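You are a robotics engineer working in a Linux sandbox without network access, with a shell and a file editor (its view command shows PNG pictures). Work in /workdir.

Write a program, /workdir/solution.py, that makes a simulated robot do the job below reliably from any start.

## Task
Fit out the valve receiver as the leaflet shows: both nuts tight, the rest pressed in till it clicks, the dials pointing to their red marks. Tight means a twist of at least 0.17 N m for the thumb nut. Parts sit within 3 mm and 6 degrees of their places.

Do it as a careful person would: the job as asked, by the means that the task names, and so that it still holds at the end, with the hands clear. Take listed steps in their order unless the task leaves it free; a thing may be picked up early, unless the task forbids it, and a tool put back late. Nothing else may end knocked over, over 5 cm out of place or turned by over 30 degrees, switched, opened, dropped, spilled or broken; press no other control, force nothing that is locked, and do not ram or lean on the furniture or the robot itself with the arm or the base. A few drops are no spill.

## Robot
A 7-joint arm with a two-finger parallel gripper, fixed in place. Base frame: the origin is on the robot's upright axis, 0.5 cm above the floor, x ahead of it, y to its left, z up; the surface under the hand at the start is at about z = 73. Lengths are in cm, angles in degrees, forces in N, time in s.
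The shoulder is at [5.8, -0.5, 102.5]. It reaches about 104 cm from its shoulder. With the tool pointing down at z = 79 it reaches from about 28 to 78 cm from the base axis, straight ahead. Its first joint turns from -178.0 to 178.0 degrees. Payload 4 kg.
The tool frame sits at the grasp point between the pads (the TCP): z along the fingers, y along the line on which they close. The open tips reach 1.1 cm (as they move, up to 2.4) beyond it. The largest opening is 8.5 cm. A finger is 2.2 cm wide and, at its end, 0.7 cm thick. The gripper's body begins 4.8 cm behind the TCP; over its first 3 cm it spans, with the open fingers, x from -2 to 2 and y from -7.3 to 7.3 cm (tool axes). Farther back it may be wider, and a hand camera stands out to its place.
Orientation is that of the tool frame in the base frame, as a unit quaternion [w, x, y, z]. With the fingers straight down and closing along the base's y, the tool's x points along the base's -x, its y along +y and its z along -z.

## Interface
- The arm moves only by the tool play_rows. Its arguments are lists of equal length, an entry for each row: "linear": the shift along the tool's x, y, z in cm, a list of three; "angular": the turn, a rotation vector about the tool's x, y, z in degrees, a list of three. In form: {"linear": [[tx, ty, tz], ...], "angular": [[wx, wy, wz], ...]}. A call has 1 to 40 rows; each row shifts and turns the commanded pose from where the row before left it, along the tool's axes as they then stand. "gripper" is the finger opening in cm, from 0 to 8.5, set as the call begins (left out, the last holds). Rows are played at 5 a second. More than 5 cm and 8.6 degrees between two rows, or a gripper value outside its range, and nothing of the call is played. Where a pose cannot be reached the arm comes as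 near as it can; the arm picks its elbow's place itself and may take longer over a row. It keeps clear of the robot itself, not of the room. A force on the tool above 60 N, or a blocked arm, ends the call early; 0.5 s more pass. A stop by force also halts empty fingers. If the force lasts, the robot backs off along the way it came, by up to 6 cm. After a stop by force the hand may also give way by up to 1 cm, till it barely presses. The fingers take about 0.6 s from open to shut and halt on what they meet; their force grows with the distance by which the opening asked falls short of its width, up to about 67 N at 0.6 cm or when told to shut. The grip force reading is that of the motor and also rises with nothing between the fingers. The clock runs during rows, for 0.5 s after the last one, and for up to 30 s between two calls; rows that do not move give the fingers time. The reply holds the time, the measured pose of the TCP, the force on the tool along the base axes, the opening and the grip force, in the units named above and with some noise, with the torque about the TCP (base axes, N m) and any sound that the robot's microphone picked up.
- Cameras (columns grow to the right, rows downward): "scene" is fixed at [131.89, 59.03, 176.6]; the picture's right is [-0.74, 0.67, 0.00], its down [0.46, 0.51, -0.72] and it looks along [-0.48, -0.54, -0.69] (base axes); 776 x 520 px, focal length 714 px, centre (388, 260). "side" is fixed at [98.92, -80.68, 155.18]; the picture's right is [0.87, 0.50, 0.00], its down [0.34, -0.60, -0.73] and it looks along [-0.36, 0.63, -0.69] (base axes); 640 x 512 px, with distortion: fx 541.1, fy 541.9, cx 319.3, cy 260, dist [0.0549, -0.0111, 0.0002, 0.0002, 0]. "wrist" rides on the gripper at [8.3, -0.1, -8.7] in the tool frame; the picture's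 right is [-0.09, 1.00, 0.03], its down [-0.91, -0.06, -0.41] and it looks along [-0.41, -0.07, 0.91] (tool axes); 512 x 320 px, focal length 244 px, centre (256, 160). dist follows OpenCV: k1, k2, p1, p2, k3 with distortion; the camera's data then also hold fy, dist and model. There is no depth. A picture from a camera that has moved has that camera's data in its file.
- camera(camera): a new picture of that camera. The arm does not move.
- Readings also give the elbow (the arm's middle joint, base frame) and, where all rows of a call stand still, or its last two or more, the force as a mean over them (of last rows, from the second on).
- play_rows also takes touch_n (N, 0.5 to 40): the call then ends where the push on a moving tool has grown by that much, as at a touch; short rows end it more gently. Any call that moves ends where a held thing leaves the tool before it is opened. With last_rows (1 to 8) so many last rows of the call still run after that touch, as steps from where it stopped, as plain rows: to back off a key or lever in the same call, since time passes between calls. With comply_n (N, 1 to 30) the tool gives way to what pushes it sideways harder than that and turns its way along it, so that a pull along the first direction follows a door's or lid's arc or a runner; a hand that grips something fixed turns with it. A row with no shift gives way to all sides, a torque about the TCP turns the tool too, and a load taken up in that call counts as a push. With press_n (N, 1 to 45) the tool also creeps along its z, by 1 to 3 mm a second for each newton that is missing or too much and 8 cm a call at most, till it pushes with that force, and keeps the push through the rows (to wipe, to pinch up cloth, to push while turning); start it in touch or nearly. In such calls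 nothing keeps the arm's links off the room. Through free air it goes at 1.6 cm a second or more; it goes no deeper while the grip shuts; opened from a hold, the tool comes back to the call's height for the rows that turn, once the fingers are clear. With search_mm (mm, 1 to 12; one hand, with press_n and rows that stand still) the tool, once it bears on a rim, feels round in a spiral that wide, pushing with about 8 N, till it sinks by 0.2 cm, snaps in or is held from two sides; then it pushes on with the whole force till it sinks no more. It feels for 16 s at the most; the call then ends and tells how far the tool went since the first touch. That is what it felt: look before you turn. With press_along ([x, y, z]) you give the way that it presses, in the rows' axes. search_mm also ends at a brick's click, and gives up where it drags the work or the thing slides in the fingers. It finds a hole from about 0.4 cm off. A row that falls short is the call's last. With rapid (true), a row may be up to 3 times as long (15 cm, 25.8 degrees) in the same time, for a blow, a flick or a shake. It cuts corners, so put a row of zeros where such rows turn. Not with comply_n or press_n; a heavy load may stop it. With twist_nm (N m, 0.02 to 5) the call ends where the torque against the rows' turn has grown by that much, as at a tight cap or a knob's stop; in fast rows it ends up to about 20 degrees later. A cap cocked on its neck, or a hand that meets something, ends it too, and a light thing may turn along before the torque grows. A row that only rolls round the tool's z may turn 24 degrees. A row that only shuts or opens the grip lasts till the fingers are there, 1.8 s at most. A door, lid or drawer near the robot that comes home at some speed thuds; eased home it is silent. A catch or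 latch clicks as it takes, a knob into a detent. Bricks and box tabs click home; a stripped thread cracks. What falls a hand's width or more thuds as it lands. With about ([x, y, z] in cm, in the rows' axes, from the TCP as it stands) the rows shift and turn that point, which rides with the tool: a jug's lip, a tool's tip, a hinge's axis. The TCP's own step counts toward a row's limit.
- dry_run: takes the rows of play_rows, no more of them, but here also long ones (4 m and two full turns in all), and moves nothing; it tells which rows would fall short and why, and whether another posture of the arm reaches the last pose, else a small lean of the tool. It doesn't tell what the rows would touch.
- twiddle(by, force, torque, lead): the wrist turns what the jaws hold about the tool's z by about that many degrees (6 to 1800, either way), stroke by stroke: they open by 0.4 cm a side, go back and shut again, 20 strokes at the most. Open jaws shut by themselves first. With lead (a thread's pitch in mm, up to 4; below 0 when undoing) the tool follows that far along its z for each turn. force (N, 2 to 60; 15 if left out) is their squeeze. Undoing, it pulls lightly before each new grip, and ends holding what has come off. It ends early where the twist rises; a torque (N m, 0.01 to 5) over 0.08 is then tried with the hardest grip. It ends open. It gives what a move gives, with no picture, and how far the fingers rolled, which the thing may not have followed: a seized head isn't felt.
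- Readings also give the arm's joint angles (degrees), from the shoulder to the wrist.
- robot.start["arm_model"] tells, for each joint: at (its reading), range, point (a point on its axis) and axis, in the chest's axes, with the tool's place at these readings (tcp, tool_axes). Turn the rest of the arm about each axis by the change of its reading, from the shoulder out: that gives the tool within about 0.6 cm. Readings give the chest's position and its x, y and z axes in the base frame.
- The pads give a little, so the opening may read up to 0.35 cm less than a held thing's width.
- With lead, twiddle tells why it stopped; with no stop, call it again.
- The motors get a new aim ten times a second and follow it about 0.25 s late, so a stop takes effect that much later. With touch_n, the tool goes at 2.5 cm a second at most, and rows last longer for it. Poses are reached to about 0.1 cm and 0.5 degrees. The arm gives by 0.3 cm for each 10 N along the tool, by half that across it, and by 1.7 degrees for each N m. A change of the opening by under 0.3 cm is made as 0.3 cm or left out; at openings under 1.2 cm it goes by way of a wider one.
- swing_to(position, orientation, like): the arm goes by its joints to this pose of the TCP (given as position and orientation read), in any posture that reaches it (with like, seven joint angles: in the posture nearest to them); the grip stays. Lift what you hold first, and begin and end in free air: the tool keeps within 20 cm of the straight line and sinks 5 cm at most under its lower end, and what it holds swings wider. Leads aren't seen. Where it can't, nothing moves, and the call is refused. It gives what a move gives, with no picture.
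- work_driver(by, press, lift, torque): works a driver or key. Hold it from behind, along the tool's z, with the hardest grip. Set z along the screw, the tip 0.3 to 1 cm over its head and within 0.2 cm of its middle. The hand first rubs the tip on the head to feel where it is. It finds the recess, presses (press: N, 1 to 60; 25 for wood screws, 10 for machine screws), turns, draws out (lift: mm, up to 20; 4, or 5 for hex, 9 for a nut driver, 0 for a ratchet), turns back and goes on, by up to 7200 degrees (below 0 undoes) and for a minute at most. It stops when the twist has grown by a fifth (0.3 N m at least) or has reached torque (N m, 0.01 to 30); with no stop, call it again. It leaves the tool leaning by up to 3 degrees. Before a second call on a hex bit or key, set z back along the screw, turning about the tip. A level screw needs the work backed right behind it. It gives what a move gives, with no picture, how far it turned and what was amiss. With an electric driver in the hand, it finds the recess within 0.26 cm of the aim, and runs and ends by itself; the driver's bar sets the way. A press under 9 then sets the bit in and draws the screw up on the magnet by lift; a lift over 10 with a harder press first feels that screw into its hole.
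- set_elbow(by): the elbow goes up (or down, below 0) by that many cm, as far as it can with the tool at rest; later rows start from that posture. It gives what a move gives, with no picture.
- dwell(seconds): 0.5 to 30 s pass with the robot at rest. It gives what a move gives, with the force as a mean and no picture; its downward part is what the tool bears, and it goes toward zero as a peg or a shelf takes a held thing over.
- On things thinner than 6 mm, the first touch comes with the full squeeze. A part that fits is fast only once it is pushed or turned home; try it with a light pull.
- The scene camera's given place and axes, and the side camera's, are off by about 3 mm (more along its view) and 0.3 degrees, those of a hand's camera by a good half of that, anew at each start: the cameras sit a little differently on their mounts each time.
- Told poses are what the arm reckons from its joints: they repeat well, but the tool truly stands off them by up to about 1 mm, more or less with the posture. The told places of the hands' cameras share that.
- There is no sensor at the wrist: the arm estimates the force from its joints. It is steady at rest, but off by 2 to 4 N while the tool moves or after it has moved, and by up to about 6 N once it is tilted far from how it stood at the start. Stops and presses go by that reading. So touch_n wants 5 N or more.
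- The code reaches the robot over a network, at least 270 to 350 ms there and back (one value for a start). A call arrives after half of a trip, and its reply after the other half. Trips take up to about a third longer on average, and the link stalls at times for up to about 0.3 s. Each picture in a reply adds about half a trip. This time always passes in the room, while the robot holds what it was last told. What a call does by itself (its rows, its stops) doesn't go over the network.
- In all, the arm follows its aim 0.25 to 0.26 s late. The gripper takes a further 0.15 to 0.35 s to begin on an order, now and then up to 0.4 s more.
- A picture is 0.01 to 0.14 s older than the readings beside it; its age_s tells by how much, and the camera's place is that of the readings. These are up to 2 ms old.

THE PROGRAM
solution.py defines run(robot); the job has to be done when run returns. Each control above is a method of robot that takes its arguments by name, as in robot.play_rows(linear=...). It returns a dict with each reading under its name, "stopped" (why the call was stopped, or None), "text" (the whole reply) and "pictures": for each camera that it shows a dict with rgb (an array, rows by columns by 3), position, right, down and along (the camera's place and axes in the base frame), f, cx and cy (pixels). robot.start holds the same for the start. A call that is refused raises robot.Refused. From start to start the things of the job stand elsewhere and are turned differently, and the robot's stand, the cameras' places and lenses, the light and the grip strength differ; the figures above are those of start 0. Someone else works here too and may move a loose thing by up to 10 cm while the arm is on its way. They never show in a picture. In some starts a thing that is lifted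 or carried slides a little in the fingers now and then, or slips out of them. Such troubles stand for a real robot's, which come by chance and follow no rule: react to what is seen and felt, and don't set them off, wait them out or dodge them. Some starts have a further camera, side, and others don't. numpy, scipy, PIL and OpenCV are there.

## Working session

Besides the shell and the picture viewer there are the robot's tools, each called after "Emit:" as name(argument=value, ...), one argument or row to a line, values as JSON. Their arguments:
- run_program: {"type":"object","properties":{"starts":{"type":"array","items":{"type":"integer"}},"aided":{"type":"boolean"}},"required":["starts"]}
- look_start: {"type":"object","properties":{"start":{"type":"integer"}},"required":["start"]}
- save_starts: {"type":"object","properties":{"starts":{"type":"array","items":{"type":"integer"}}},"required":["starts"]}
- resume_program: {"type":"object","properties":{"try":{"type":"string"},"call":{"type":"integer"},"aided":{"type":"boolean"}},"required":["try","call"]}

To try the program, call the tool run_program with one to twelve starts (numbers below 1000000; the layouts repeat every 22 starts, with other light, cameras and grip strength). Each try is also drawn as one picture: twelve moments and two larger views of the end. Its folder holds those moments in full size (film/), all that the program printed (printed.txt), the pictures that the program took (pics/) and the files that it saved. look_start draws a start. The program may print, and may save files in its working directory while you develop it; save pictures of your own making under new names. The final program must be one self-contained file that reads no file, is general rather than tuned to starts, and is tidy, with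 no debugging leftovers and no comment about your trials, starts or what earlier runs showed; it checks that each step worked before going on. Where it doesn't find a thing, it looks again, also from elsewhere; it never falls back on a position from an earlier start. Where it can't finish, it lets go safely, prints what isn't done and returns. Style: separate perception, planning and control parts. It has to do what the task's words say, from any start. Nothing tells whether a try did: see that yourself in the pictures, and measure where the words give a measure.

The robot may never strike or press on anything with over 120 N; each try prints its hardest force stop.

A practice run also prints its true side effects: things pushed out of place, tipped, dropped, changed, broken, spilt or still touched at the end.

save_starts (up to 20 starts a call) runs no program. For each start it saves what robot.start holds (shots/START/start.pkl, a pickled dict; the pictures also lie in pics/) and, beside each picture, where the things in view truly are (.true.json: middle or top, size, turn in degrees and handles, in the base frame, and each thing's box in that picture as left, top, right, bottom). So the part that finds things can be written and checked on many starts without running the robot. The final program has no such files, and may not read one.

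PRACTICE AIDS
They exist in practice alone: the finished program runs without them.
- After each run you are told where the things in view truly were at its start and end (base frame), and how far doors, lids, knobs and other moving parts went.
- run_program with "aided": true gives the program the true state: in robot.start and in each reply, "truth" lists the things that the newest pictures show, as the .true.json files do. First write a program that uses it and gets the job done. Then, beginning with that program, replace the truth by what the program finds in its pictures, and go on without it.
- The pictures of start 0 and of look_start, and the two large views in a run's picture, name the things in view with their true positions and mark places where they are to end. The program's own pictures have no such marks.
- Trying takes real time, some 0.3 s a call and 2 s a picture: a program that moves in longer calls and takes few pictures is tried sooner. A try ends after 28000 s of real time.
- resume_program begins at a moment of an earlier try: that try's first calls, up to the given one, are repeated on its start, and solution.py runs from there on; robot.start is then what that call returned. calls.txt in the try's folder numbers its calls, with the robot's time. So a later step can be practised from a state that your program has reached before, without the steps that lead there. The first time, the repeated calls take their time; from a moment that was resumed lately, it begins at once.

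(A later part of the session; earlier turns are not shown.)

```bash
cd /workdir; head -c 700 tmp/end033.txt; echo; cat dev/endcheck.py; cat dev/nutend.py; cat dev/ends.py
```

```text
308: 73.4 -12.9 77.2 0; 85.5 -12.8 80.7 0; 68.3 -7.9 83.7 180; 73.7 -8.0 83.5 -90; 79.1 -8.0 83.3 180; 62.2 -6.9 83.4 0; 62.2 -10.9 82.8 0; 76.4 -12.3 81.0 0; 70.8 -12.3 81.2 1; 68.4 -17.2 80.6 1; 75.3 -17.2 80.3 1; 80.7 -17.2 80.9 144; 85.4 -17.8 79.9 27; 85.4 -8.0 79.9 103; 61.9 -17.8 85.5 0
312: 63.5 41.9 78.5 -174; 52.6 40.9 82.6 6; 69.4 38.0 84.4 96; 64.2 37.5 84.6 -84; 59.1 36.9 84.7 -174; 75.0 37.7 83.7 6; 74.6 41.4 83.1 -174; 66.3 41.8 82.1 -173; 61.1 41.2 82.3 -173; 68.0 46.6 81.3 -175; 61.5 45.9 81.5 -173; 56.5 45.4 82.4 156; 52.0 45.4 81.8 116; 53.0 36.2 82.0 -8; 74.3 48.0 85.5 -174
314: 45.8 47.5 78.2 137; 37.7 55.2 81.9 137; 46.3 40.7 84.2 47; 42.6 44.1 84.1 -133; 39.0 47.6 84.2
"""python dev/endcheck.py file: lines 'start: x y z yaw; ...' in the order cabinet, transformer, red, gold, silver, green, orange, cond x2, dial x2, pilot, nut x2, horn"""
import sys,numpy as np
np.set_printoptions(precision=2,suppress=True,linewidth=220)
names='cab trafo red gold silver green orange c1 c2 d1 d2 pilot n1 n2 horn'.split()
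period=[360,180,90,90,90,180,180,180,180,360,360,0,0,0,360]
runs={}
for l in open(sys.argv[1]):
    if ':' not in l: continue
    s,r=l.split(':');a=np.array([[float(v) for v in p.split()] for p in r.split(';')])
    y=np.radians(a[0,3]);loc=(a[:,:2]-a[0,:2])@np.array([[np.cos(y),-np.sin(y)],[np.sin(y),np.cos(y)]])
    for i,k in((7,0),(9,0),(12,1)):
        if loc[i,k]>loc[i+1,k]:a[[i,i+1]]=a[[i+1,i]]
    runs[s]=a
def sim(A,B):
    a,b=A-A.mean(0),B-B.mean(0);U,S,V=np.linalg.svd(a.T@b);R=U@V;k=S.sum()/(a*a).sum();return k*a@R+B.mean(0),k,R
ref=runs['118'][:,:3] if '118' in runs else np.load('/workdir/tmp/endref.npy')
ref=np.median([sim(a[:,:3],ref)[0] for a in runs.values()],0)
if '118' in runs:np.save('/workdir/tmp/endref.npy',ref)
for s,a in runs.items():
    f,k,R=sim(a[:,:3],ref);e=np.linalg.norm(f-ref,axis=1)/k
    dy=np.array([((v-a[0,3]+p/2)%p-p/2) if p else 0 for v,p in zip(a[:,3],period)])
    print(s,'size %.3f tilt %.1f worst place %.2f cm (%s) worst turn %.0f (%s) dials'%(1/k,np.degrees(np.arccos(min(R[2,2],1))),e.max(),names[e.argmax()],abs(dy).max(),names[abs(dy).argmax()]),dy[9:11],'nut dz',(f-ref)[12:14,2])
print('heights over cabinet middle',dict(zip(names,(ref[:,2]-ref[0,2]).round(2).tolist())))
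import glob,re,sys,pickle,numpy as np
for d in sorted(sum((glob.glob(f'/workdir/runs/{r}_*') for r in sys.argv[1:]),[])):
    try:f=open(d+'/views.pkl','rb')
    except OSError:continue
    cab={}
    while True:
        try:r=pickle.load(f)
        except EOFError:break
        c=[t for t in r['truth'] or [] if 'cabinet' in t['name']]
        if c:cab[r['name']]=np.r_[c[0]['centre'][:2],c[0]['yaw']]
        if 'condenser' in r['name']:break
    for b in re.split(r'\n(?=== )',open(d+'/log.txt').read()):
        n=re.findall(r'NUT turned (\S+) borne (\S+)',b)
        if not n:continue
        n=np.array(n,float);names=[x for x in re.findall(r'\n(d\d+_\w+)',b) if x in cab]
        mv=cab[names[-1]]-cab[names[0]] if names else np.zeros(3)
        st=re.search(r'stroke (\S+) (\d+) lean (\S+)',b);lim=re.findall(r"'twist_nm': ([\d.]+)",b);g=max(map(float,re.findall(r" g \S+ (\S+)",b)))
        print(d[-11:].replace('start','').split('/')[-1],'sp',st[2],'ln',st[3][:-2],'G%.0f'%g,'n',len(n),'tot %.0f'%n[:,0].sum(),'lim',lim[-1],'cab %.1f %.0f |'%(np.hypot(*mv[:2]),mv[2]),' '.join('%.0f/%.0f'%(a,100*t) for a,t in n[-5:]),'TR' if 'TROUBLE' in b else '')
import sys,glob,cv2,numpy as np
fs=sorted(glob.glob(f'/workdir/runs/{sys.argv[1]}_start*/film.png'))
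for name,sl in(('a',np.s_[600:1000,0:640]),('b',np.s_[600:1000,640:1280])):
    ims=[]
    for f in fs:
        im=cv2.imread(f)[sl].copy()
        if name=='a':
            im=cv2.resize(cv2.imread(sorted(glob.glob(f[:-4]+'/*.png'))[-1]),(640,400),interpolation=cv2.INTER_AREA)
        cv2.putText(im,f.split('start')[1].split('/')[0],(5,25),0,0.9,(0,0,255),2);ims.append(im)
    ims+=[ims[0]*0]*(-len(ims)%3)
    cv2.imwrite(f'/workdir/tmp/{name}.png',np.vstack([np.hstack(ims[k:k+3]) for k in range(0,len(ims),3)]))
```

```bash
cd /workdir && cat > tmp/end040.txt <<'E'
508: 71.2 -8.2 77.6 -14; 82.8 -11.1 81.1 166; 67.4 -2.1 84.0 -104; 72.7 -3.4 83.8 -104; 77.9 -4.8 83.6 -14; 61.8 0.2 83.7 -14; 60.9 -3.6 83.1 166; 68.8 -7.0 81.5 166; 74.2 -8.3 81.3 166; 65.4 -11.1 81.0 -14; 72.0 -12.8 80.7 -13; 77.2 -14.0 81.3 -161; 83.9 -6.2 80.3 101; 81.6 -15.7 80.4 62; 58.9 -10.1 85.9 -14
510: 63.0 41.4 78.6 -173; 52.0 40.3 82.7 7; 68.8 37.6 84.4 7; 63.7 37.0 84.6 97; 58.7 36.4 84.8 7; 74.5 37.3 83.7 7; 74.1 41.0 83.1 -173; 60.6 40.7 82.3 -173; 65.8 41.3 82.1 -173; 67.4 46.2 81.3 -173; 60.9 45.4 81.5 -173; 56.0 44.8 82.5 -123; 52.5 35.6 82.0 -69; 51.4 44.8 81.8 -79; 73.8 47.6 85.5 -173
512: 45.4 47.2 78.2 136; 37.4 54.9 81.9 -44; 45.9 40.3 84.1 136; 42.2 43.8 84.1 -44; 38.5 47.3 84.1 -134; 49.4 35.7 83.6 -43; 52.0 38.4 83.1 136; 43.2 48.6 81.9 135; 46.9 45.0 81.9 136; 51.7 46.8 81.2 137; 47.0 51.3 81.2 137; 43.4 54.7 82.0 174; 40.6 58.2 81.2 -6; 34.2 51.5 81.2 -7; 56.7 42.9 85.6 136
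513: 49.4 18.9 78.2 39; 58.3 26.2 82.5 38; 41.9 19.5 84.1 -141; 46.2 22.7 84.3 -141; 50.4 26.0 84.5 39; 36.8 16.5 83.3 -142; 39.2 13.5 82.8 38; 51.0 21.1 82.1 -142; 46.8 17.7 81.9 38; 48.0 12.5 81.3 39; 53.3 16.7 81.5 39; 57.3 20.0 82.5 153; 61.4 22.4 81.9 -156; 55.4 30.0 81.6 -80; 43.0 7.9 85.7 39
515: 58.5 42.9 77.3 31; 68.5 48.9 81.2 31; 51.6 44.3 83.5 -149; 56.1 47.0 83.5 -59; 60.7 49.8 83.5 121; 45.9 42.0 83.0 32; 47.9 38.7 82.4 -148; 60.5 44.8 81.1 -149; 55.9 42.0 81.1 -148; 56.4 36.6 80.4 31; 62.2 40.2 80.4 31; 66.7 42.9 81.2 113; 65.9 53.1 80.4 3; 71.0 44.8 80.4 128; 51.1 32.7 85.1 32
517: 67.7 -3.1 77.7 -13; 79.3 -5.7 81.7 -13; 63.5 3.0 84.1 77; 68.8 1.7 84.1 77; 74.2 0.6 84.1 -103; 57.7 5.3 83.5 168; 56.9 1.4 82.9 167; 65.1 -1.9 81.6 -13; 70.6 -3.1 81.6 167; 61.7 -6.2 80.9 -12; 68.5 -7.7 80.9 -12; 73.7 -8.9 81.8 -105; 80.5 -0.8 80.9 74; 78.3 -10.6 80.9 -86; 55.0 -5.3 85.7 -13
519: 49.0 47.6 77.4 39; 58.0 54.7 81.2 39; 42.0 48.1 83.5 -141; 46.0 51.3 83.5 129; 50.2 54.6 83.5 -141; 36.8 45.2 82.9 -140; 39.2 42.2 82.4 -141; 46.6 46.4 81.1 39; 50.7 49.7 81.1 -141; 52.9 45.4 80.5 38; 47.7 41.3 80.5 38; 57.0 48.6 81.3 167; 54.9 58.5 80.5 92; 60.9 51.0 80.5 140; 43.1 36.8 85.0 39
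521: 61.3 28.8 78.1 20; 71.8 32.7 81.8 20; 54.9 31.4 84.0 110; 59.7 33.2 84.0 -160; 64.5 35.0 84.0 -160; 49.3 30.3 83.5 20; 50.6 26.8 82.9 -161; 58.7 28.5 81.7 -160; 63.5 30.3 81.7 20; 64.3 25.6 81.1 20; 58.2 23.3 81.1 21; 69.0 27.3 81.9 150; 73.3 28.4 81.1 33; 70.1 37.1 81.1 50; 52.5 20.6 85.5 20
522: 72.4 -13.6 76.9 163; 61.8 -10.4 81.0 -17; 76.2 -19.7 82.6 -17; 71.3 -18.1 82.8 73; 66.4 -16.6 83.0 163; 81.3 -22.1 81.9 163; 82.3 -18.5 81.3 163; 74.8 -14.9 80.4 163; 69.9 -13.4 80.6 163; 72.1 -9.3 79.9 164; 78.3 -11.1 79.6 162; 67.3 -7.8 80.8 -93; 60.5 -14.9 80.3 103; 63.2 -6.0 80.2 -108; 84.6 -12.4 83.8 163
524: 65.4 -7.0 78.4 154; 54.6 -1.9 82.3 -26; 68.1 -13.8 84.7 64; 63.2 -11.4 84.7 -116; 58.3 -9.1 84.7 -116; 73.1 -17.3 84.1 155; 74.8 -13.7 83.5 155; 62.6 -6.3 82.2 154; 67.6 -8.7 82.2 155; 71.9 -5.3 81.5 154; 65.6 -2.3 81.5 155; 60.8 0.0 82.3 8; 52.5 -6.3 81.5 -15; 56.8 2.6 81.5 -125; 78.2 -7.6 86.3 154
526: 78.3 4.3 77.1 114; 73.8 14.9 81.1 -66; 76.3 -2.4 83.3 114; 74.2 2.4 83.4 -156; 72.1 7.2 83.4 114; 77.7 -8.2 82.7 -66; 81.2 -6.6 82.0 114; 76.8 6.5 80.9 114; 79.0 1.6 80.8 113; 81.6 7.6 80.1 113; 84.3 1.5 80.0 113; 79.5 12.3 80.9 -118; 69.4 12.9 80.5 -26; 78.2 16.8 80.2 55; 87.6 -4.2 84.4 114
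E
python dev/endcheck.py tmp/end040.txt; python dev/ends.py 040; cat runs/040_start*/printed.txt | sort | uniq -c; head -5 runs/040_start510/calls.txt; grep -c -i -E "click|snap" runs/040_start*/calls.txt
```

```text
508 size 0.991 tilt 2.1 worst place 0.08 cm (gold) worst turn 1 (d2) dials [0. 1.] nut dz [0.04 0.02]
510 size 0.943 tilt 2.4 worst place 0.09 cm (silver) worst turn 0 (cab) dials [0. 0.] nut dz [-0.04 -0.05]
512 size 0.938 tilt 0.2 worst place 0.09 cm (silver) worst turn 1 (green) dials [1. 1.] nut dz [-0.01  0.01]
513 size 0.980 tilt 2.6 worst place 0.09 cm (red) worst turn 1 (trafo) dials [0. 0.] nut dz [ 0.02 -0.02]
515 size 0.981 tilt 0.2 worst place 0.13 cm (red) worst turn 1 (green) dials [0. 0.] nut dz [ 0.02 -0.02]
517 size 1.007 tilt 0.1 worst place 0.09 cm (trafo) worst turn 1 (green) dials [1. 1.] nut dz [-0.02 -0.02]
519 size 0.962 tilt 0.1 worst place 0.07 cm (gold) worst turn 1 (green) dials [-1. -1.] nut dz [0.01 0.02]
521 size 0.938 tilt 0.2 worst place 0.09 cm (pilot) worst turn 1 (orange) dials [1. 0.] nut dz [-0.01  0.03]
522 size 0.939 tilt 2.3 worst place 0.13 cm (red) worst turn 1 (d1) dials [-1.  1.] nut dz [-0.03  0.01]
524 size 1.001 tilt 0.1 worst place 0.09 cm (trafo) worst turn 1 (green) dials [0. 1.] nut dz [ 0.   -0.02]
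526 size 0.969 tilt 2.1 worst place 0.09 cm (silver) worst turn 1 (c1) dials [-1. -1.] nut dz [ 0.02 -0.  ]
heights over cabinet middle {'cab': 0.0, 'trafo': 3.94, 'red': 6.32, 'gold': 6.31, 'silver': 6.3, 'green': 5.77, 'orange': 5.17, 'c1': 3.85, 'c2': 3.86, 'd1': 3.2, 'd2': 3.17, 'pilot': 3.99, 'n1': 3.16, 'n2': 3.16, 'horn': 7.92}
      1 Setback with the condenser: it has moved.
      1 Setback with the condenser: it slipped out of the fingers.
      2 Setback with the condenser: no clear way for the arm.
      1 Setback with the condenser: the fingers did not get hold of it.
      2 Setback with the condenser: there is no way to take it.
      1 Setback with the dial: it slipped out of the fingers.
      2 Setback with the green coil: it slipped out of the fingers.
      1 Setback with the horn: it slipped out of the fingers.
      1 Setback with the orange coil: it has moved.
      2 Setback with the orange coil: it slipped out of the fingers.
      1 Setback with the orange coil: there is no way to take it.
      3 Setback with the pilot light: it slipped out of the fingers.
      2 Setback with the pilot light: no clear way for the arm.
      1 Setback with the red valve: it slipped out of the fingers.
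      1 Setback with the silver valve: it slipped out of the fingers.
      1 Setback with the silver valve: no clear way for the arm.
      1 Setback with the thumb nut: it did not go home.
      2 Setback with the thumb nut: it has moved.
      4 Setback with the thumb nut: it slipped out of the fingers.
      1 Setback with the thumb nut: no clear way for the arm.
      2 Setback with the transformer: it has moved.
1 0.2 s camera
2 0.7 s camera
3 4.8 s swing_to
4 5.1 s camera
5 7.0 s swing_to
runs/040_start508/calls.txt:0
runs/040_start510/calls.txt:0
runs/040_start512/calls.txt:0
runs/040_start513/calls.txt:0
runs/040_start515/calls.txt:0
runs/040_start517/calls.txt:0
runs/040_start519/calls.txt:0
runs/040_start521/calls.txt:0
runs/040_start522/calls.txt:0
runs/040_start524/calls.txt:0
runs/040_start526/calls.txt:0
```

View /workdir/tmp/b.png

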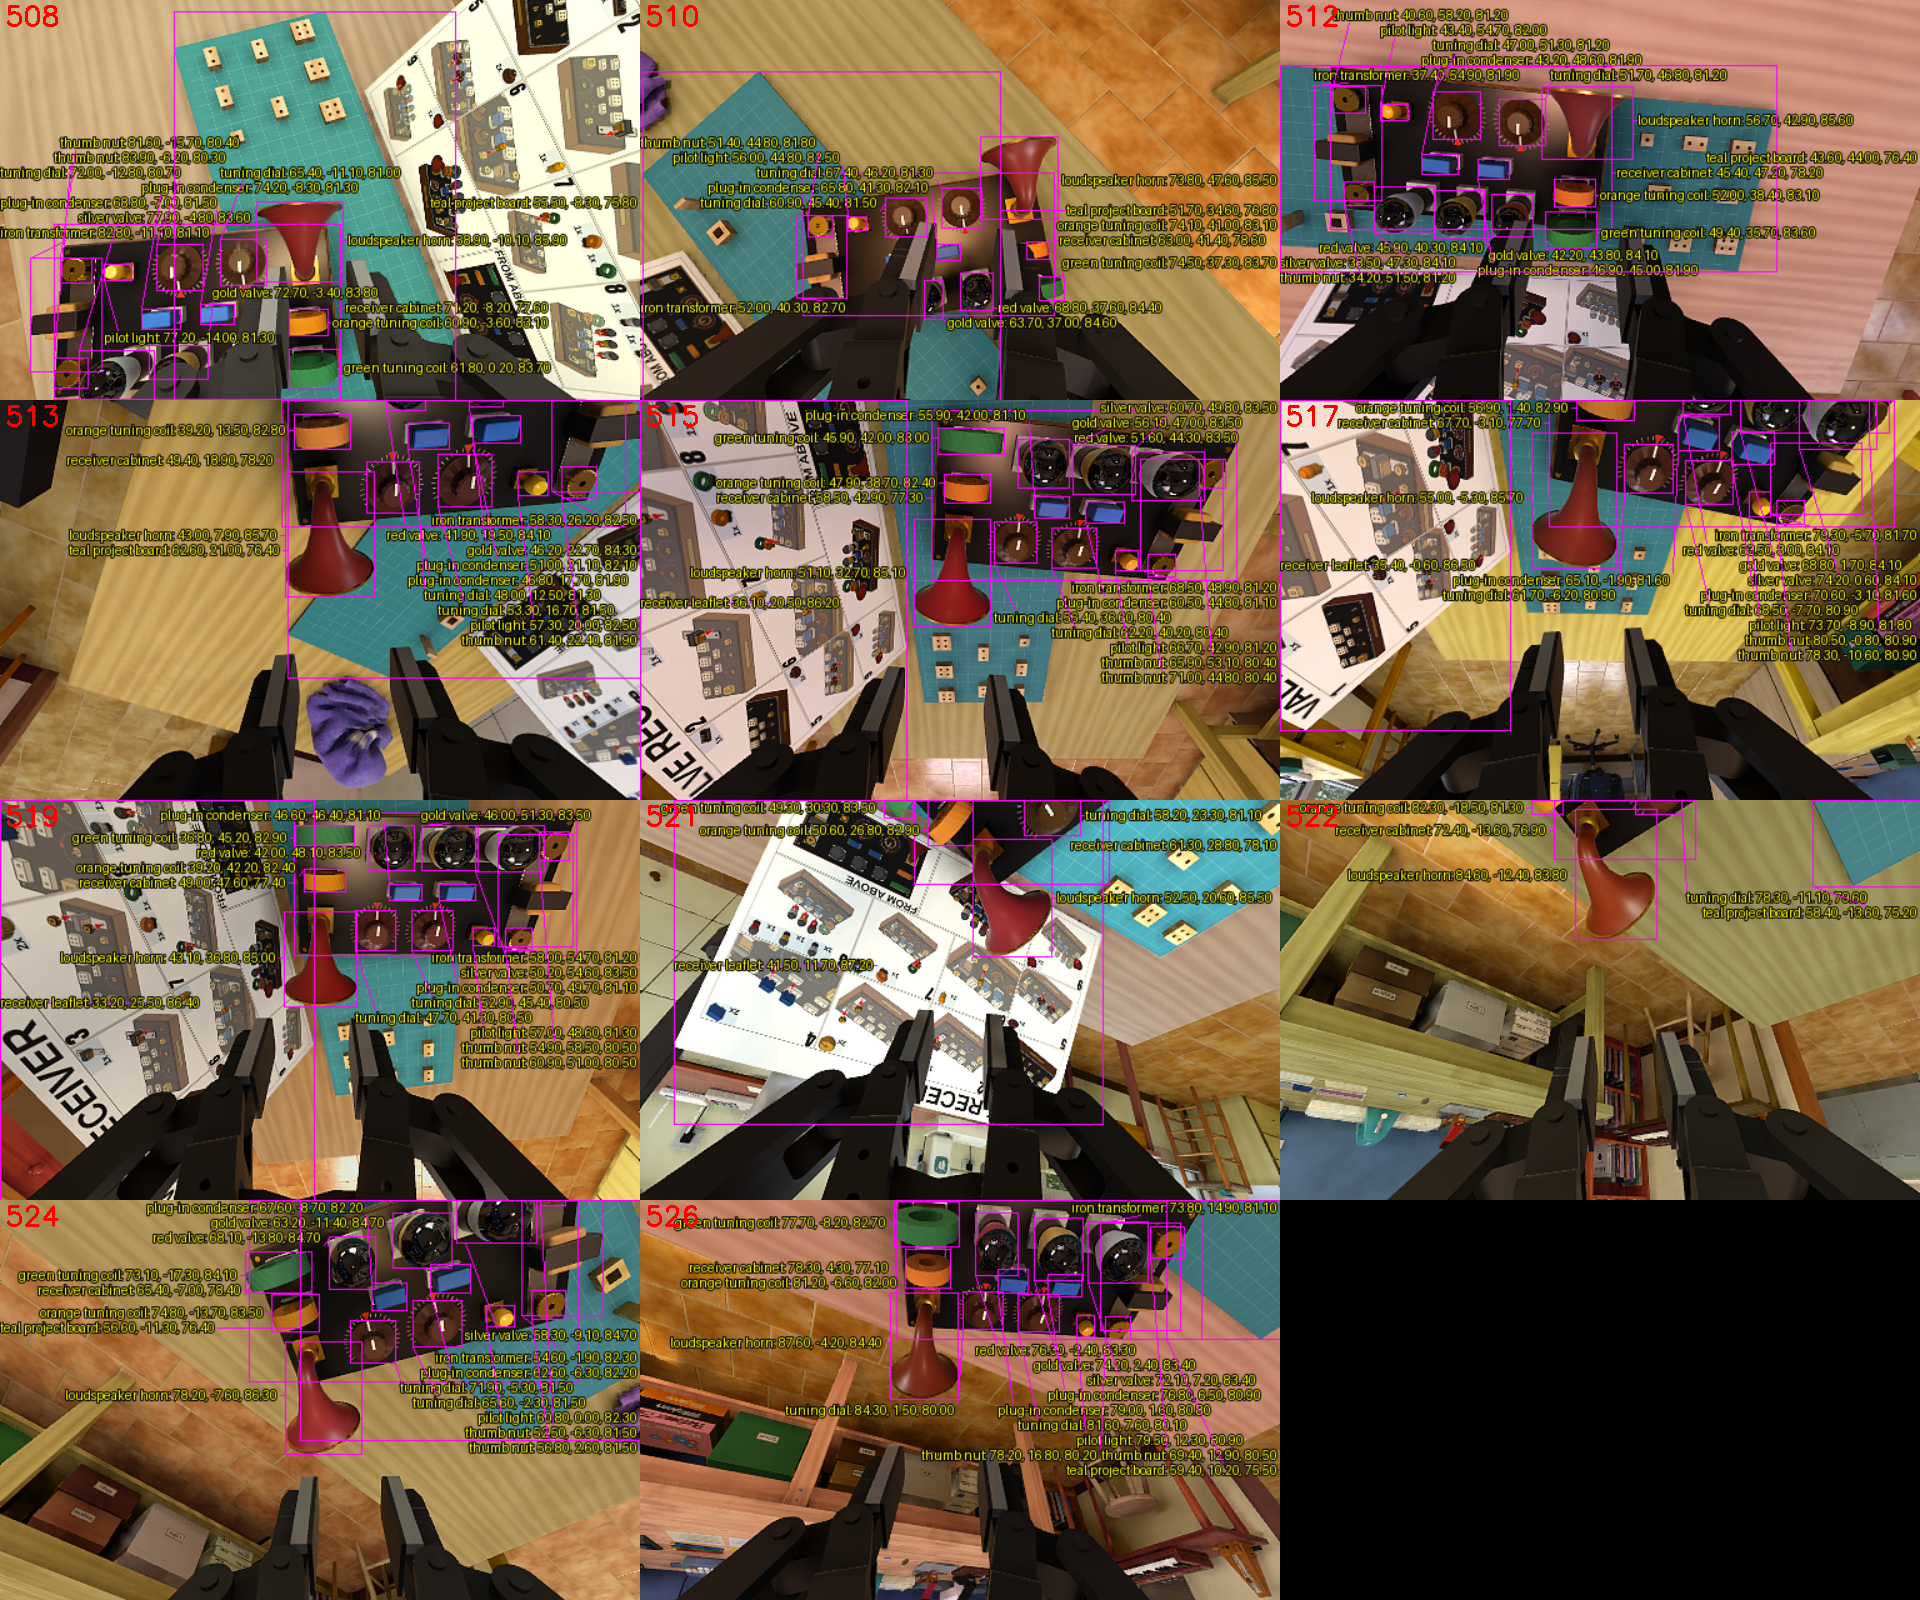

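View /workdir/tmp/a.png

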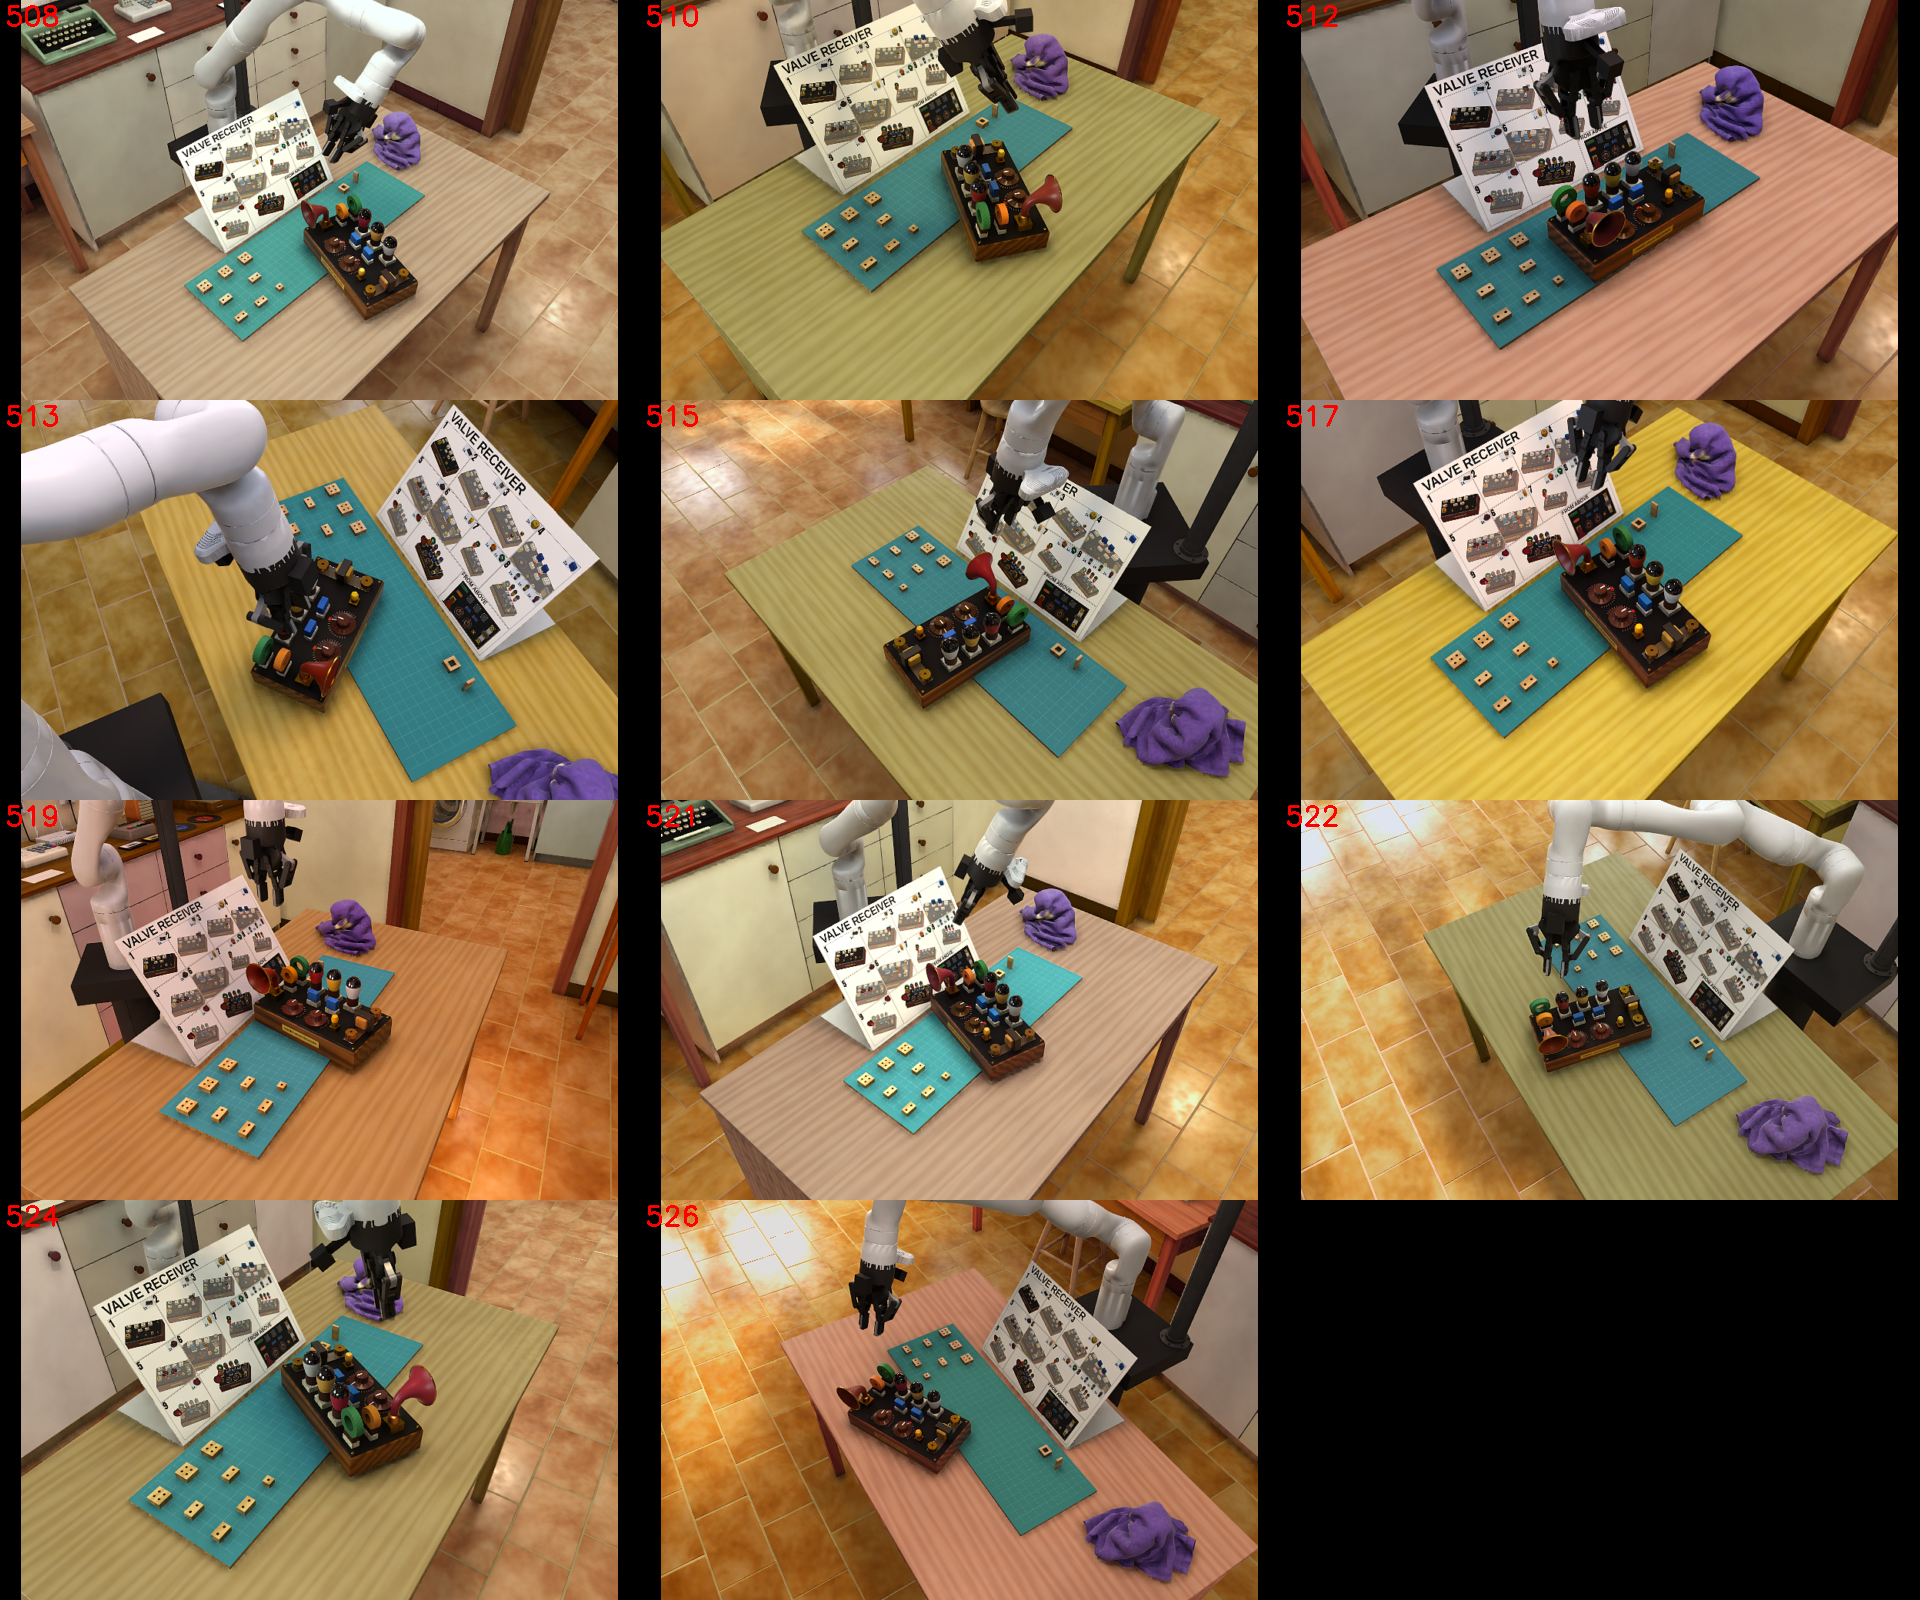

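```bash
cd /workdir && ls -d runs/040_*; for d in runs/040_*; do echo "== $d"; cat $d/printed.txt; done; ls -la runs/040_start506 2>/dev/null; ls runs/040_start506/pics 2>/dev/null | wc -l; for d in runs/*; do [ -f $d/film.png ] || { echo "no film: $d: $(ls $d | tr '\n' ' ') pics $(ls $d/pics 2>/dev/null| wc -l)"; }; done
```

```text
runs/040_start506
runs/040_start508
runs/040_start510
runs/040_start512
runs/040_start513
runs/040_start515
runs/040_start517
runs/040_start519
runs/040_start521
runs/040_start522
runs/040_start524
runs/040_start526
== runs/040_start506
Setback with the condenser: no clear way for the arm.
Setback with the condenser: no clear way for the arm.
Setback with the orange coil: it slipped out of the fingers.
Setback with the green coil: it slipped out of the fingers.
Setback with the green coil: it slipped out of the fingers.
== runs/040_start508
Setback with the thumb nut: no clear way for the arm.
Setback with the pilot light: no clear way for the arm.
Setback with the pilot light: no clear way for the arm.
== runs/040_start510
== runs/040_start512
Setback with the transformer: it has moved.
== runs/040_start513
Setback with the thumb nut: it has moved.
Setback with the thumb nut: it slipped out of the fingers.
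Setback with the thumb nut: it slipped out of the fingers.
Setback with the condenser: it slipped out of the fingers.
Setback with the condenser: the fingers did not get hold of it.
Setback with the condenser: there is no way to take it.
Setback with the condenser: there is no way to take it.
Setback with the pilot light: it slipped out of the fingers.
Setback with the pilot light: it slipped out of the fingers.
Setback with the silver valve: it slipped out of the fingers.
== runs/040_start515
Setback with the thumb nut: it did not go home.
== runs/040_start517
Setback with the condenser: it has moved.
== runs/040_start519
Setback with the orange coil: it has moved.
Setback with the silver valve: no clear way for the arm.
== runs/040_start521
Setback with the transformer: it has moved.
Setback with the orange coil: it slipped out of the fingers.
Setback with the orange coil: there is no way to take it.
Setback with the horn: it slipped out of the fingers.
== runs/040_start522
Setback with the dial: it slipped out of the fingers.
Setback with the pilot light: it slipped out of the fingers.
Setback with the red valve: it slipped out of the fingers.
== runs/040_start524
Setback with the thumb nut: it has moved.
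== runs/040_start526
Setback with the thumb nut: it slipped out of the fingers.
Setback with the thumb nut: it slipped out of the fingers.
total 248
drwxr-xr-x   4 agent agent   4096 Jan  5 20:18 .
drwxr-xr-x 201 agent agent   4096 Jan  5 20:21 ..
drwxr-xr-x   2 agent agent  69632 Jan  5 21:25 .link
drwxr-xr-x   2 agent agent  20480 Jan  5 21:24 pics
-rw-r--r--   1 agent agent    289 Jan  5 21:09 printed.txt
-rw-r--r--   1 agent agent 143914 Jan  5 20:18 solution.py
430
no film: runs/022_start51: pics  pics 6
no film: runs/040_start506: pics printed.txt solution.py  pics 430
```

```bash
cd /workdir && ls -l --time-style=full-iso runs/040_start506/pics | grep png | awk '{print substr($7,1,8),$9}' | tail -45 | column -c 200; ls -d runs/*_start{78,66012,315,317,55,7,9,21} 2>&1; cat dev/strip.py; for d in runs/040_*; do echo $d $(ls $d/pics | grep -c png) $(stat -c %y $d/film.png 2>/dev/null | cut -c12-19); done
```

```text
ls: cannot access 'runs/*_start78': No such file or directory
ls: cannot access 'runs/*_start66012': No such file or directory
ls: cannot access 'runs/*_start315': No such file or directory
ls: cannot access 'runs/*_start317': No such file or directory
ls: cannot access 'runs/*_start55': No such file or directory
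ls: cannot access 'runs/*_start7': No such file or directory
ls: cannot access 'runs/*_start9': No such file or directory
ls: cannot access 'runs/*_start21': No such file or directory
"""python dev/strip.py RUN_S t0 t1 [every] -> tmp/a.png: the wrist pictures of a (final build) run between two robot times. env W,C"""
import sys,os,glob,cv2,numpy as np
run,s=map(int,sys.argv[1].split('_'));D=f'/workdir/runs/{run:03d}_start{s}/'
T={int(l.split()[0]):float(l.split()[1]) for l in open(D+'calls.txt')}
fs=sorted((int(os.path.basename(f).split('_')[0]),f) for f in glob.glob(D+'pics/*_wrist.png'))
cams=[n for n,l in zip(T,open(D+'calls.txt')) if 'camera' in l]
allp=sorted({int(os.path.basename(f).split('_')[0]) for f in glob.glob(D+'pics/*.png')}-{0})
CALL=dict(zip(allp,cams));T={n:T[c] for n,c in CALL.items()}
W,C=int(os.environ.get('W',256)),int(os.environ.get('C',6))
if ',' in sys.argv[2]: sel=[(n,f) for n,f in fs if str(n) in sys.argv[2].split(',')]
else: sel=[(n,f) for n,f in fs if float(sys.argv[2])<=T.get(n,0)<=float(sys.argv[3])][::int(sys.argv[4]) if len(sys.argv)>4 else 1]
ims=[]
for n,f in sel:
    im=cv2.resize(cv2.imread(f),(W,W*5//8),interpolation=cv2.INTER_AREA);cv2.putText(im,f'{n} c{CALL[n]} {T[n]:.0f}s',(3,14),0,.5,(0,255,255),2);ims.append(im)
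print(len(ims),'pictures',len(allp),len(cams))
ims+=[ims[0]*0]*(-len(ims)%C)
cv2.imwrite('/workdir/tmp/a.png',np.vstack([np.hstack(ims[k:k+C]) for k in range(0,len(ims),C)]))
runs/040_start506 215
runs/040_start508 179 00:00:00
runs/040_start510 176 00:00:00
runs/040_start512 172 00:00:00
runs/040_start513 233 00:00:00
runs/040_start515 177 00:00:00
runs/040_start517 162 00:00:00
runs/040_start519 177 00:00:00
runs/040_start521 219 00:00:00
runs/040_start522 192 00:00:00
runs/040_start524 185 00:00:00
runs/040_start526 193 00:00:00bash: column: command not found
```

```bash
cd /workdir && python - <<'E'
import glob,cv2,numpy as np,os
fs=sorted(glob.glob('runs/040_start506/pics/*.png'),key=lambda f:int(os.path.basename(f).split('_')[0]))[-30:]
ims=[]
for f in fs:
    im=cv2.resize(cv2.imread(f),(384,240));cv2.putText(im,os.path.basename(f)[:-4],(4,18),0,0.6,(0,0,255),2);ims.append(im)
cv2.imwrite('tmp/a.png',np.vstack([np.hstack(ims[k:k+5]) for k in range(0,30,5)]))
E
```

```text
(no output)
```

View /workdir/tmp/a.png

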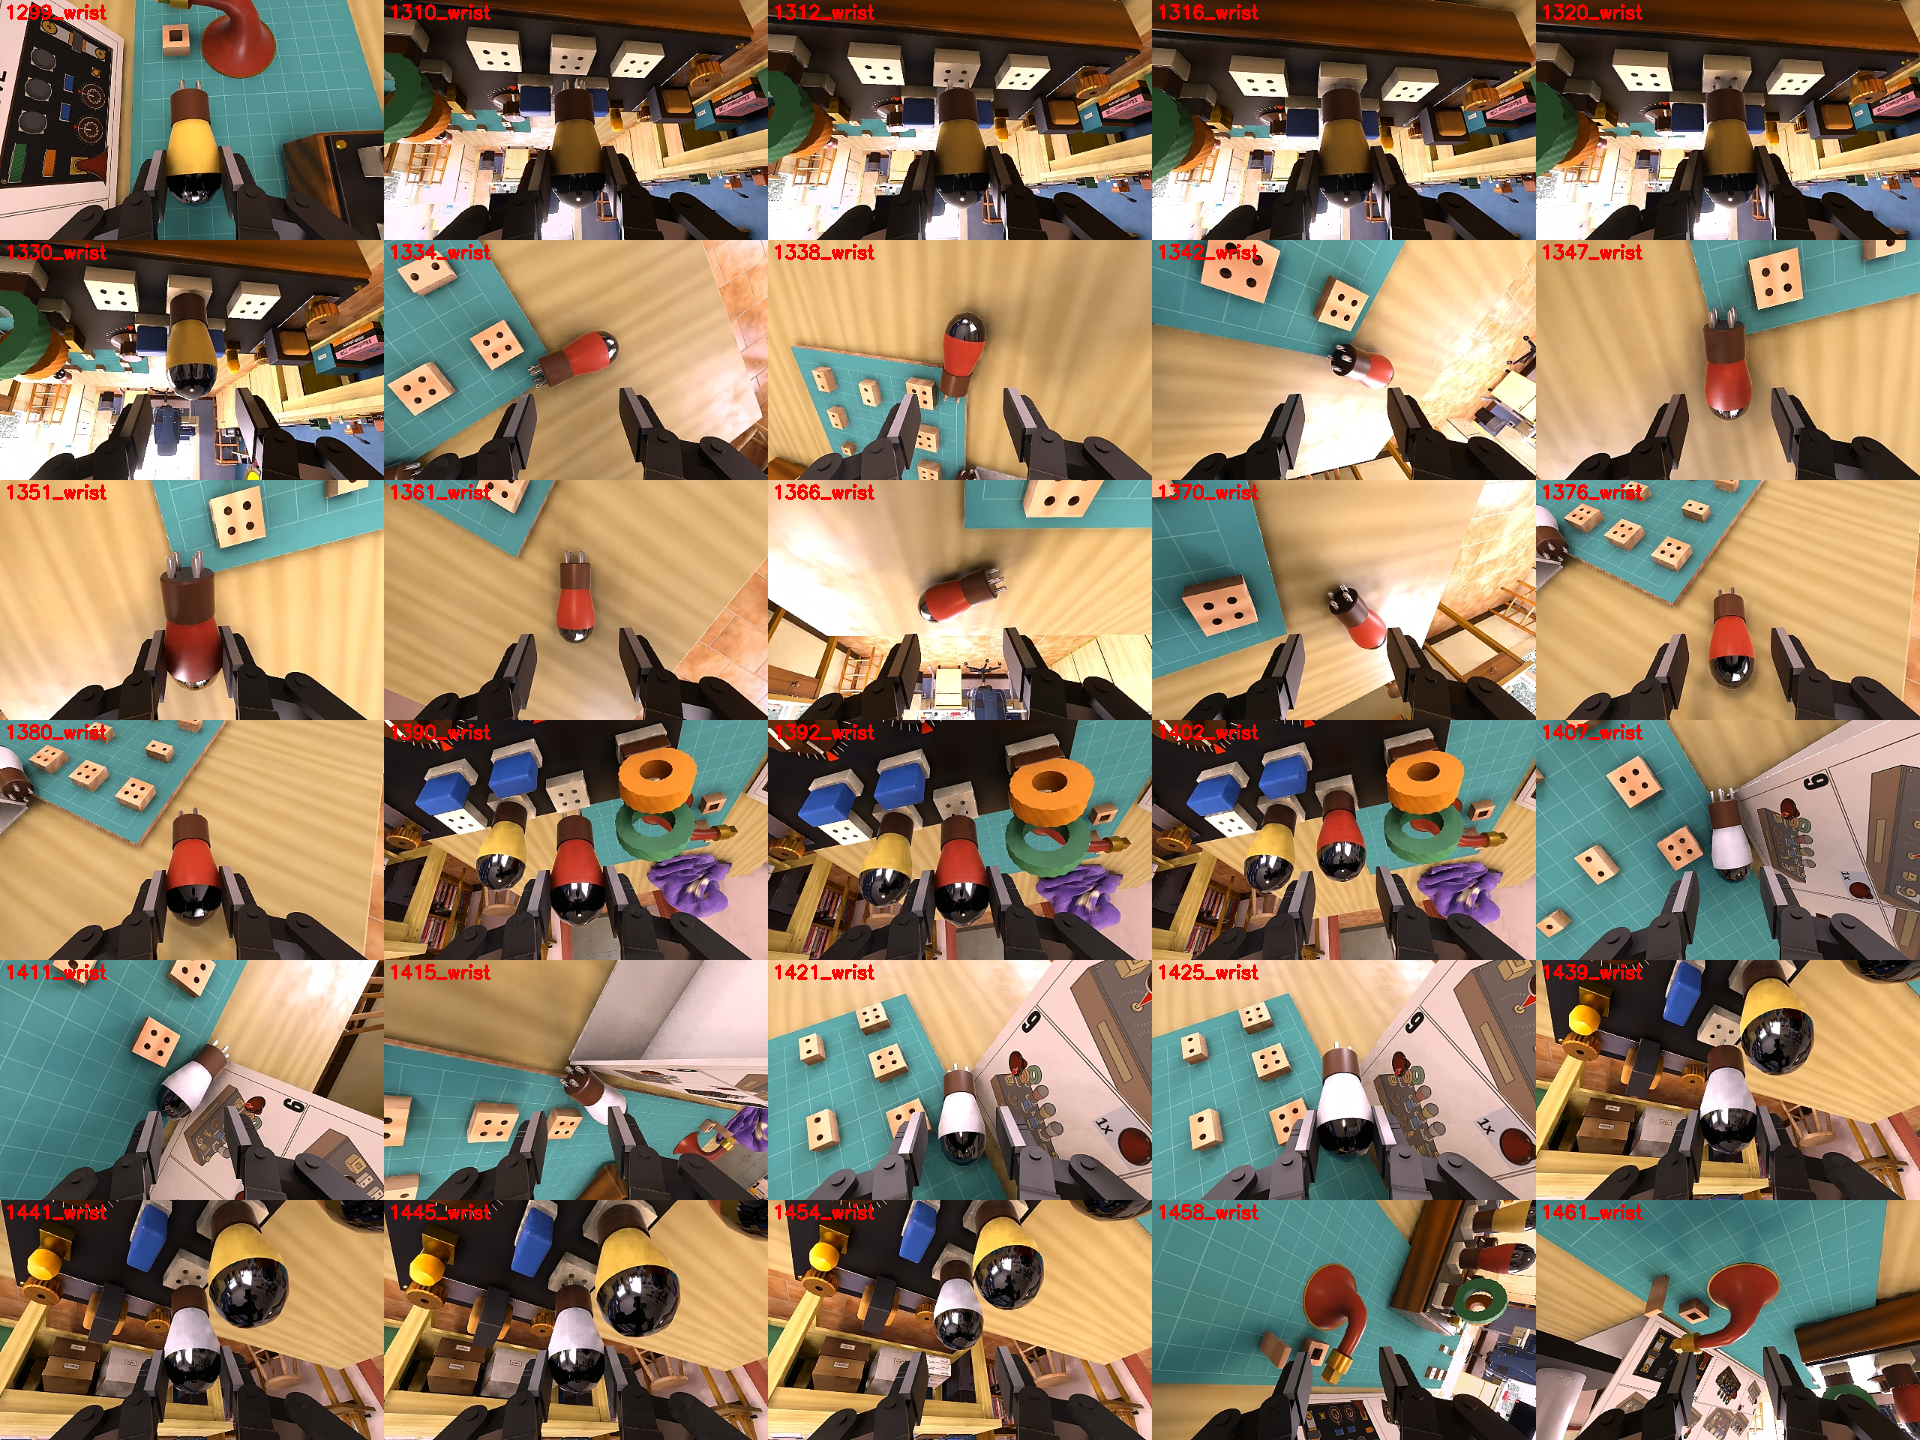

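```bash
cd /workdir && ls -l --time-style=full-iso runs/040_start506/pics | grep -E " 14[0-9]+_wrist.png" | awk '{print $6,substr($7,1,8),$9}'; stat -c '%y %n' runs/040_start506/pics runs/040_start5*/printed.txt; ps -u $(id -u) -o pid,etime,time,rss,cmd | head; free -m; cat dev/fromfinal.py
```

```text
1970-01-01 00:00:00 1402_wrist.png
1970-01-01 00:00:00 1407_wrist.png
1970-01-01 00:00:00 1411_wrist.png
1970-01-01 00:00:00 1415_wrist.png
1970-01-01 00:00:00 141_wrist.png
1970-01-01 00:00:00 1421_wrist.png
1970-01-01 00:00:00 1425_wrist.png
1970-01-01 00:00:00 1439_wrist.png
1970-01-01 00:00:00 1441_wrist.png
1970-01-01 00:00:00 1445_wrist.png
1970-01-01 00:00:00 144_wrist.png
1970-01-01 00:00:00 1454_wrist.png
1970-01-01 00:00:00 1458_wrist.png
1970-01-01 00:00:00 1461_wrist.png
1970-01-01 00:00:00 147_wrist.png
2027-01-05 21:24:59.972758579 +0000 runs/040_start506/pics
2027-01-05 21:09:33.955780384 +0000 runs/040_start506/printed.txt
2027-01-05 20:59:32.085721638 +0000 runs/040_start508/printed.txt
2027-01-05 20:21:06.457475815 +0000 runs/040_start510/printed.txt
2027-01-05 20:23:56.973482047 +0000 runs/040_start512/printed.txt
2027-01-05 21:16:33.798120239 +0000 runs/040_start513/printed.txt
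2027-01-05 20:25:41.197477336 +0000 runs/040_start515/printed.txt
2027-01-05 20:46:17.473067085 +0000 runs/040_start517/printed.txt
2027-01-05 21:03:24.123298878 +0000 runs/040_start519/printed.txt
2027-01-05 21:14:44.741414530 +0000 runs/040_start521/printed.txt
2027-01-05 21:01:33.214810068 +0000 runs/040_start522/printed.txt
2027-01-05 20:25:33.977485592 +0000 runs/040_start524/printed.txt
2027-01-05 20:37:49.861048532 +0000 runs/040_start526/printed.txt
  PID     ELAPSED     TIME   RSS CMD
  449  1-09:02:51 00:00:01  4700 bash /dev/fd/3
19744       00:00 00:00:00  3536 bash /dev/fd/3
19745       00:00 00:00:00  3112 bash /dev/fd/3
19751       00:00 00:00:00  3956 ps -u 1000 -o pid,etime,time,rss,cmd
19752       00:00 00:00:00  3184 head
               total        used        free      shared  buff/cache   available
Mem:            3984         432        3368          13         470        3552
Swap:              0           0           0
"""rebuild views and a bench from the pictures of a final-build run"""
from lib import *
import json
class Final:
    def __init__(s,run,start):
        s.D=f'/workdir/runs/{run:03d}_start{start}/pics/';s.ns=sorted(int(os.path.basename(f).split('_')[0]) for f in glob.glob(s.D+'*_wrist.png'))[2:]
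        told=told_mount(start);P=[s.pic(n) for n in s.ns[:6]];s.mount=calibrate_mount(told,P,8.52)
        s.B=Bench();s.B.find_fixtures([View(p,s.mount,8.52) for p in P]);s.B.headroom=0;s.arm=Arm(D.start(start))
    def pic(s,n):
        d=json.load(open(s.D+f'{n:03d}_wrist.json'));d['rgb']=cv2.imread(s.D+f'{n:03d}_wrist.png')[...,::-1].copy();return d
    def views(s,*ns,opening=8.5):return [View(s.pic(n),s.mount,opening) for n in ns]
```

```bash
cd /workdir; cmp solution.py tmp/solution_040.py && echo same
```

```text
same
```

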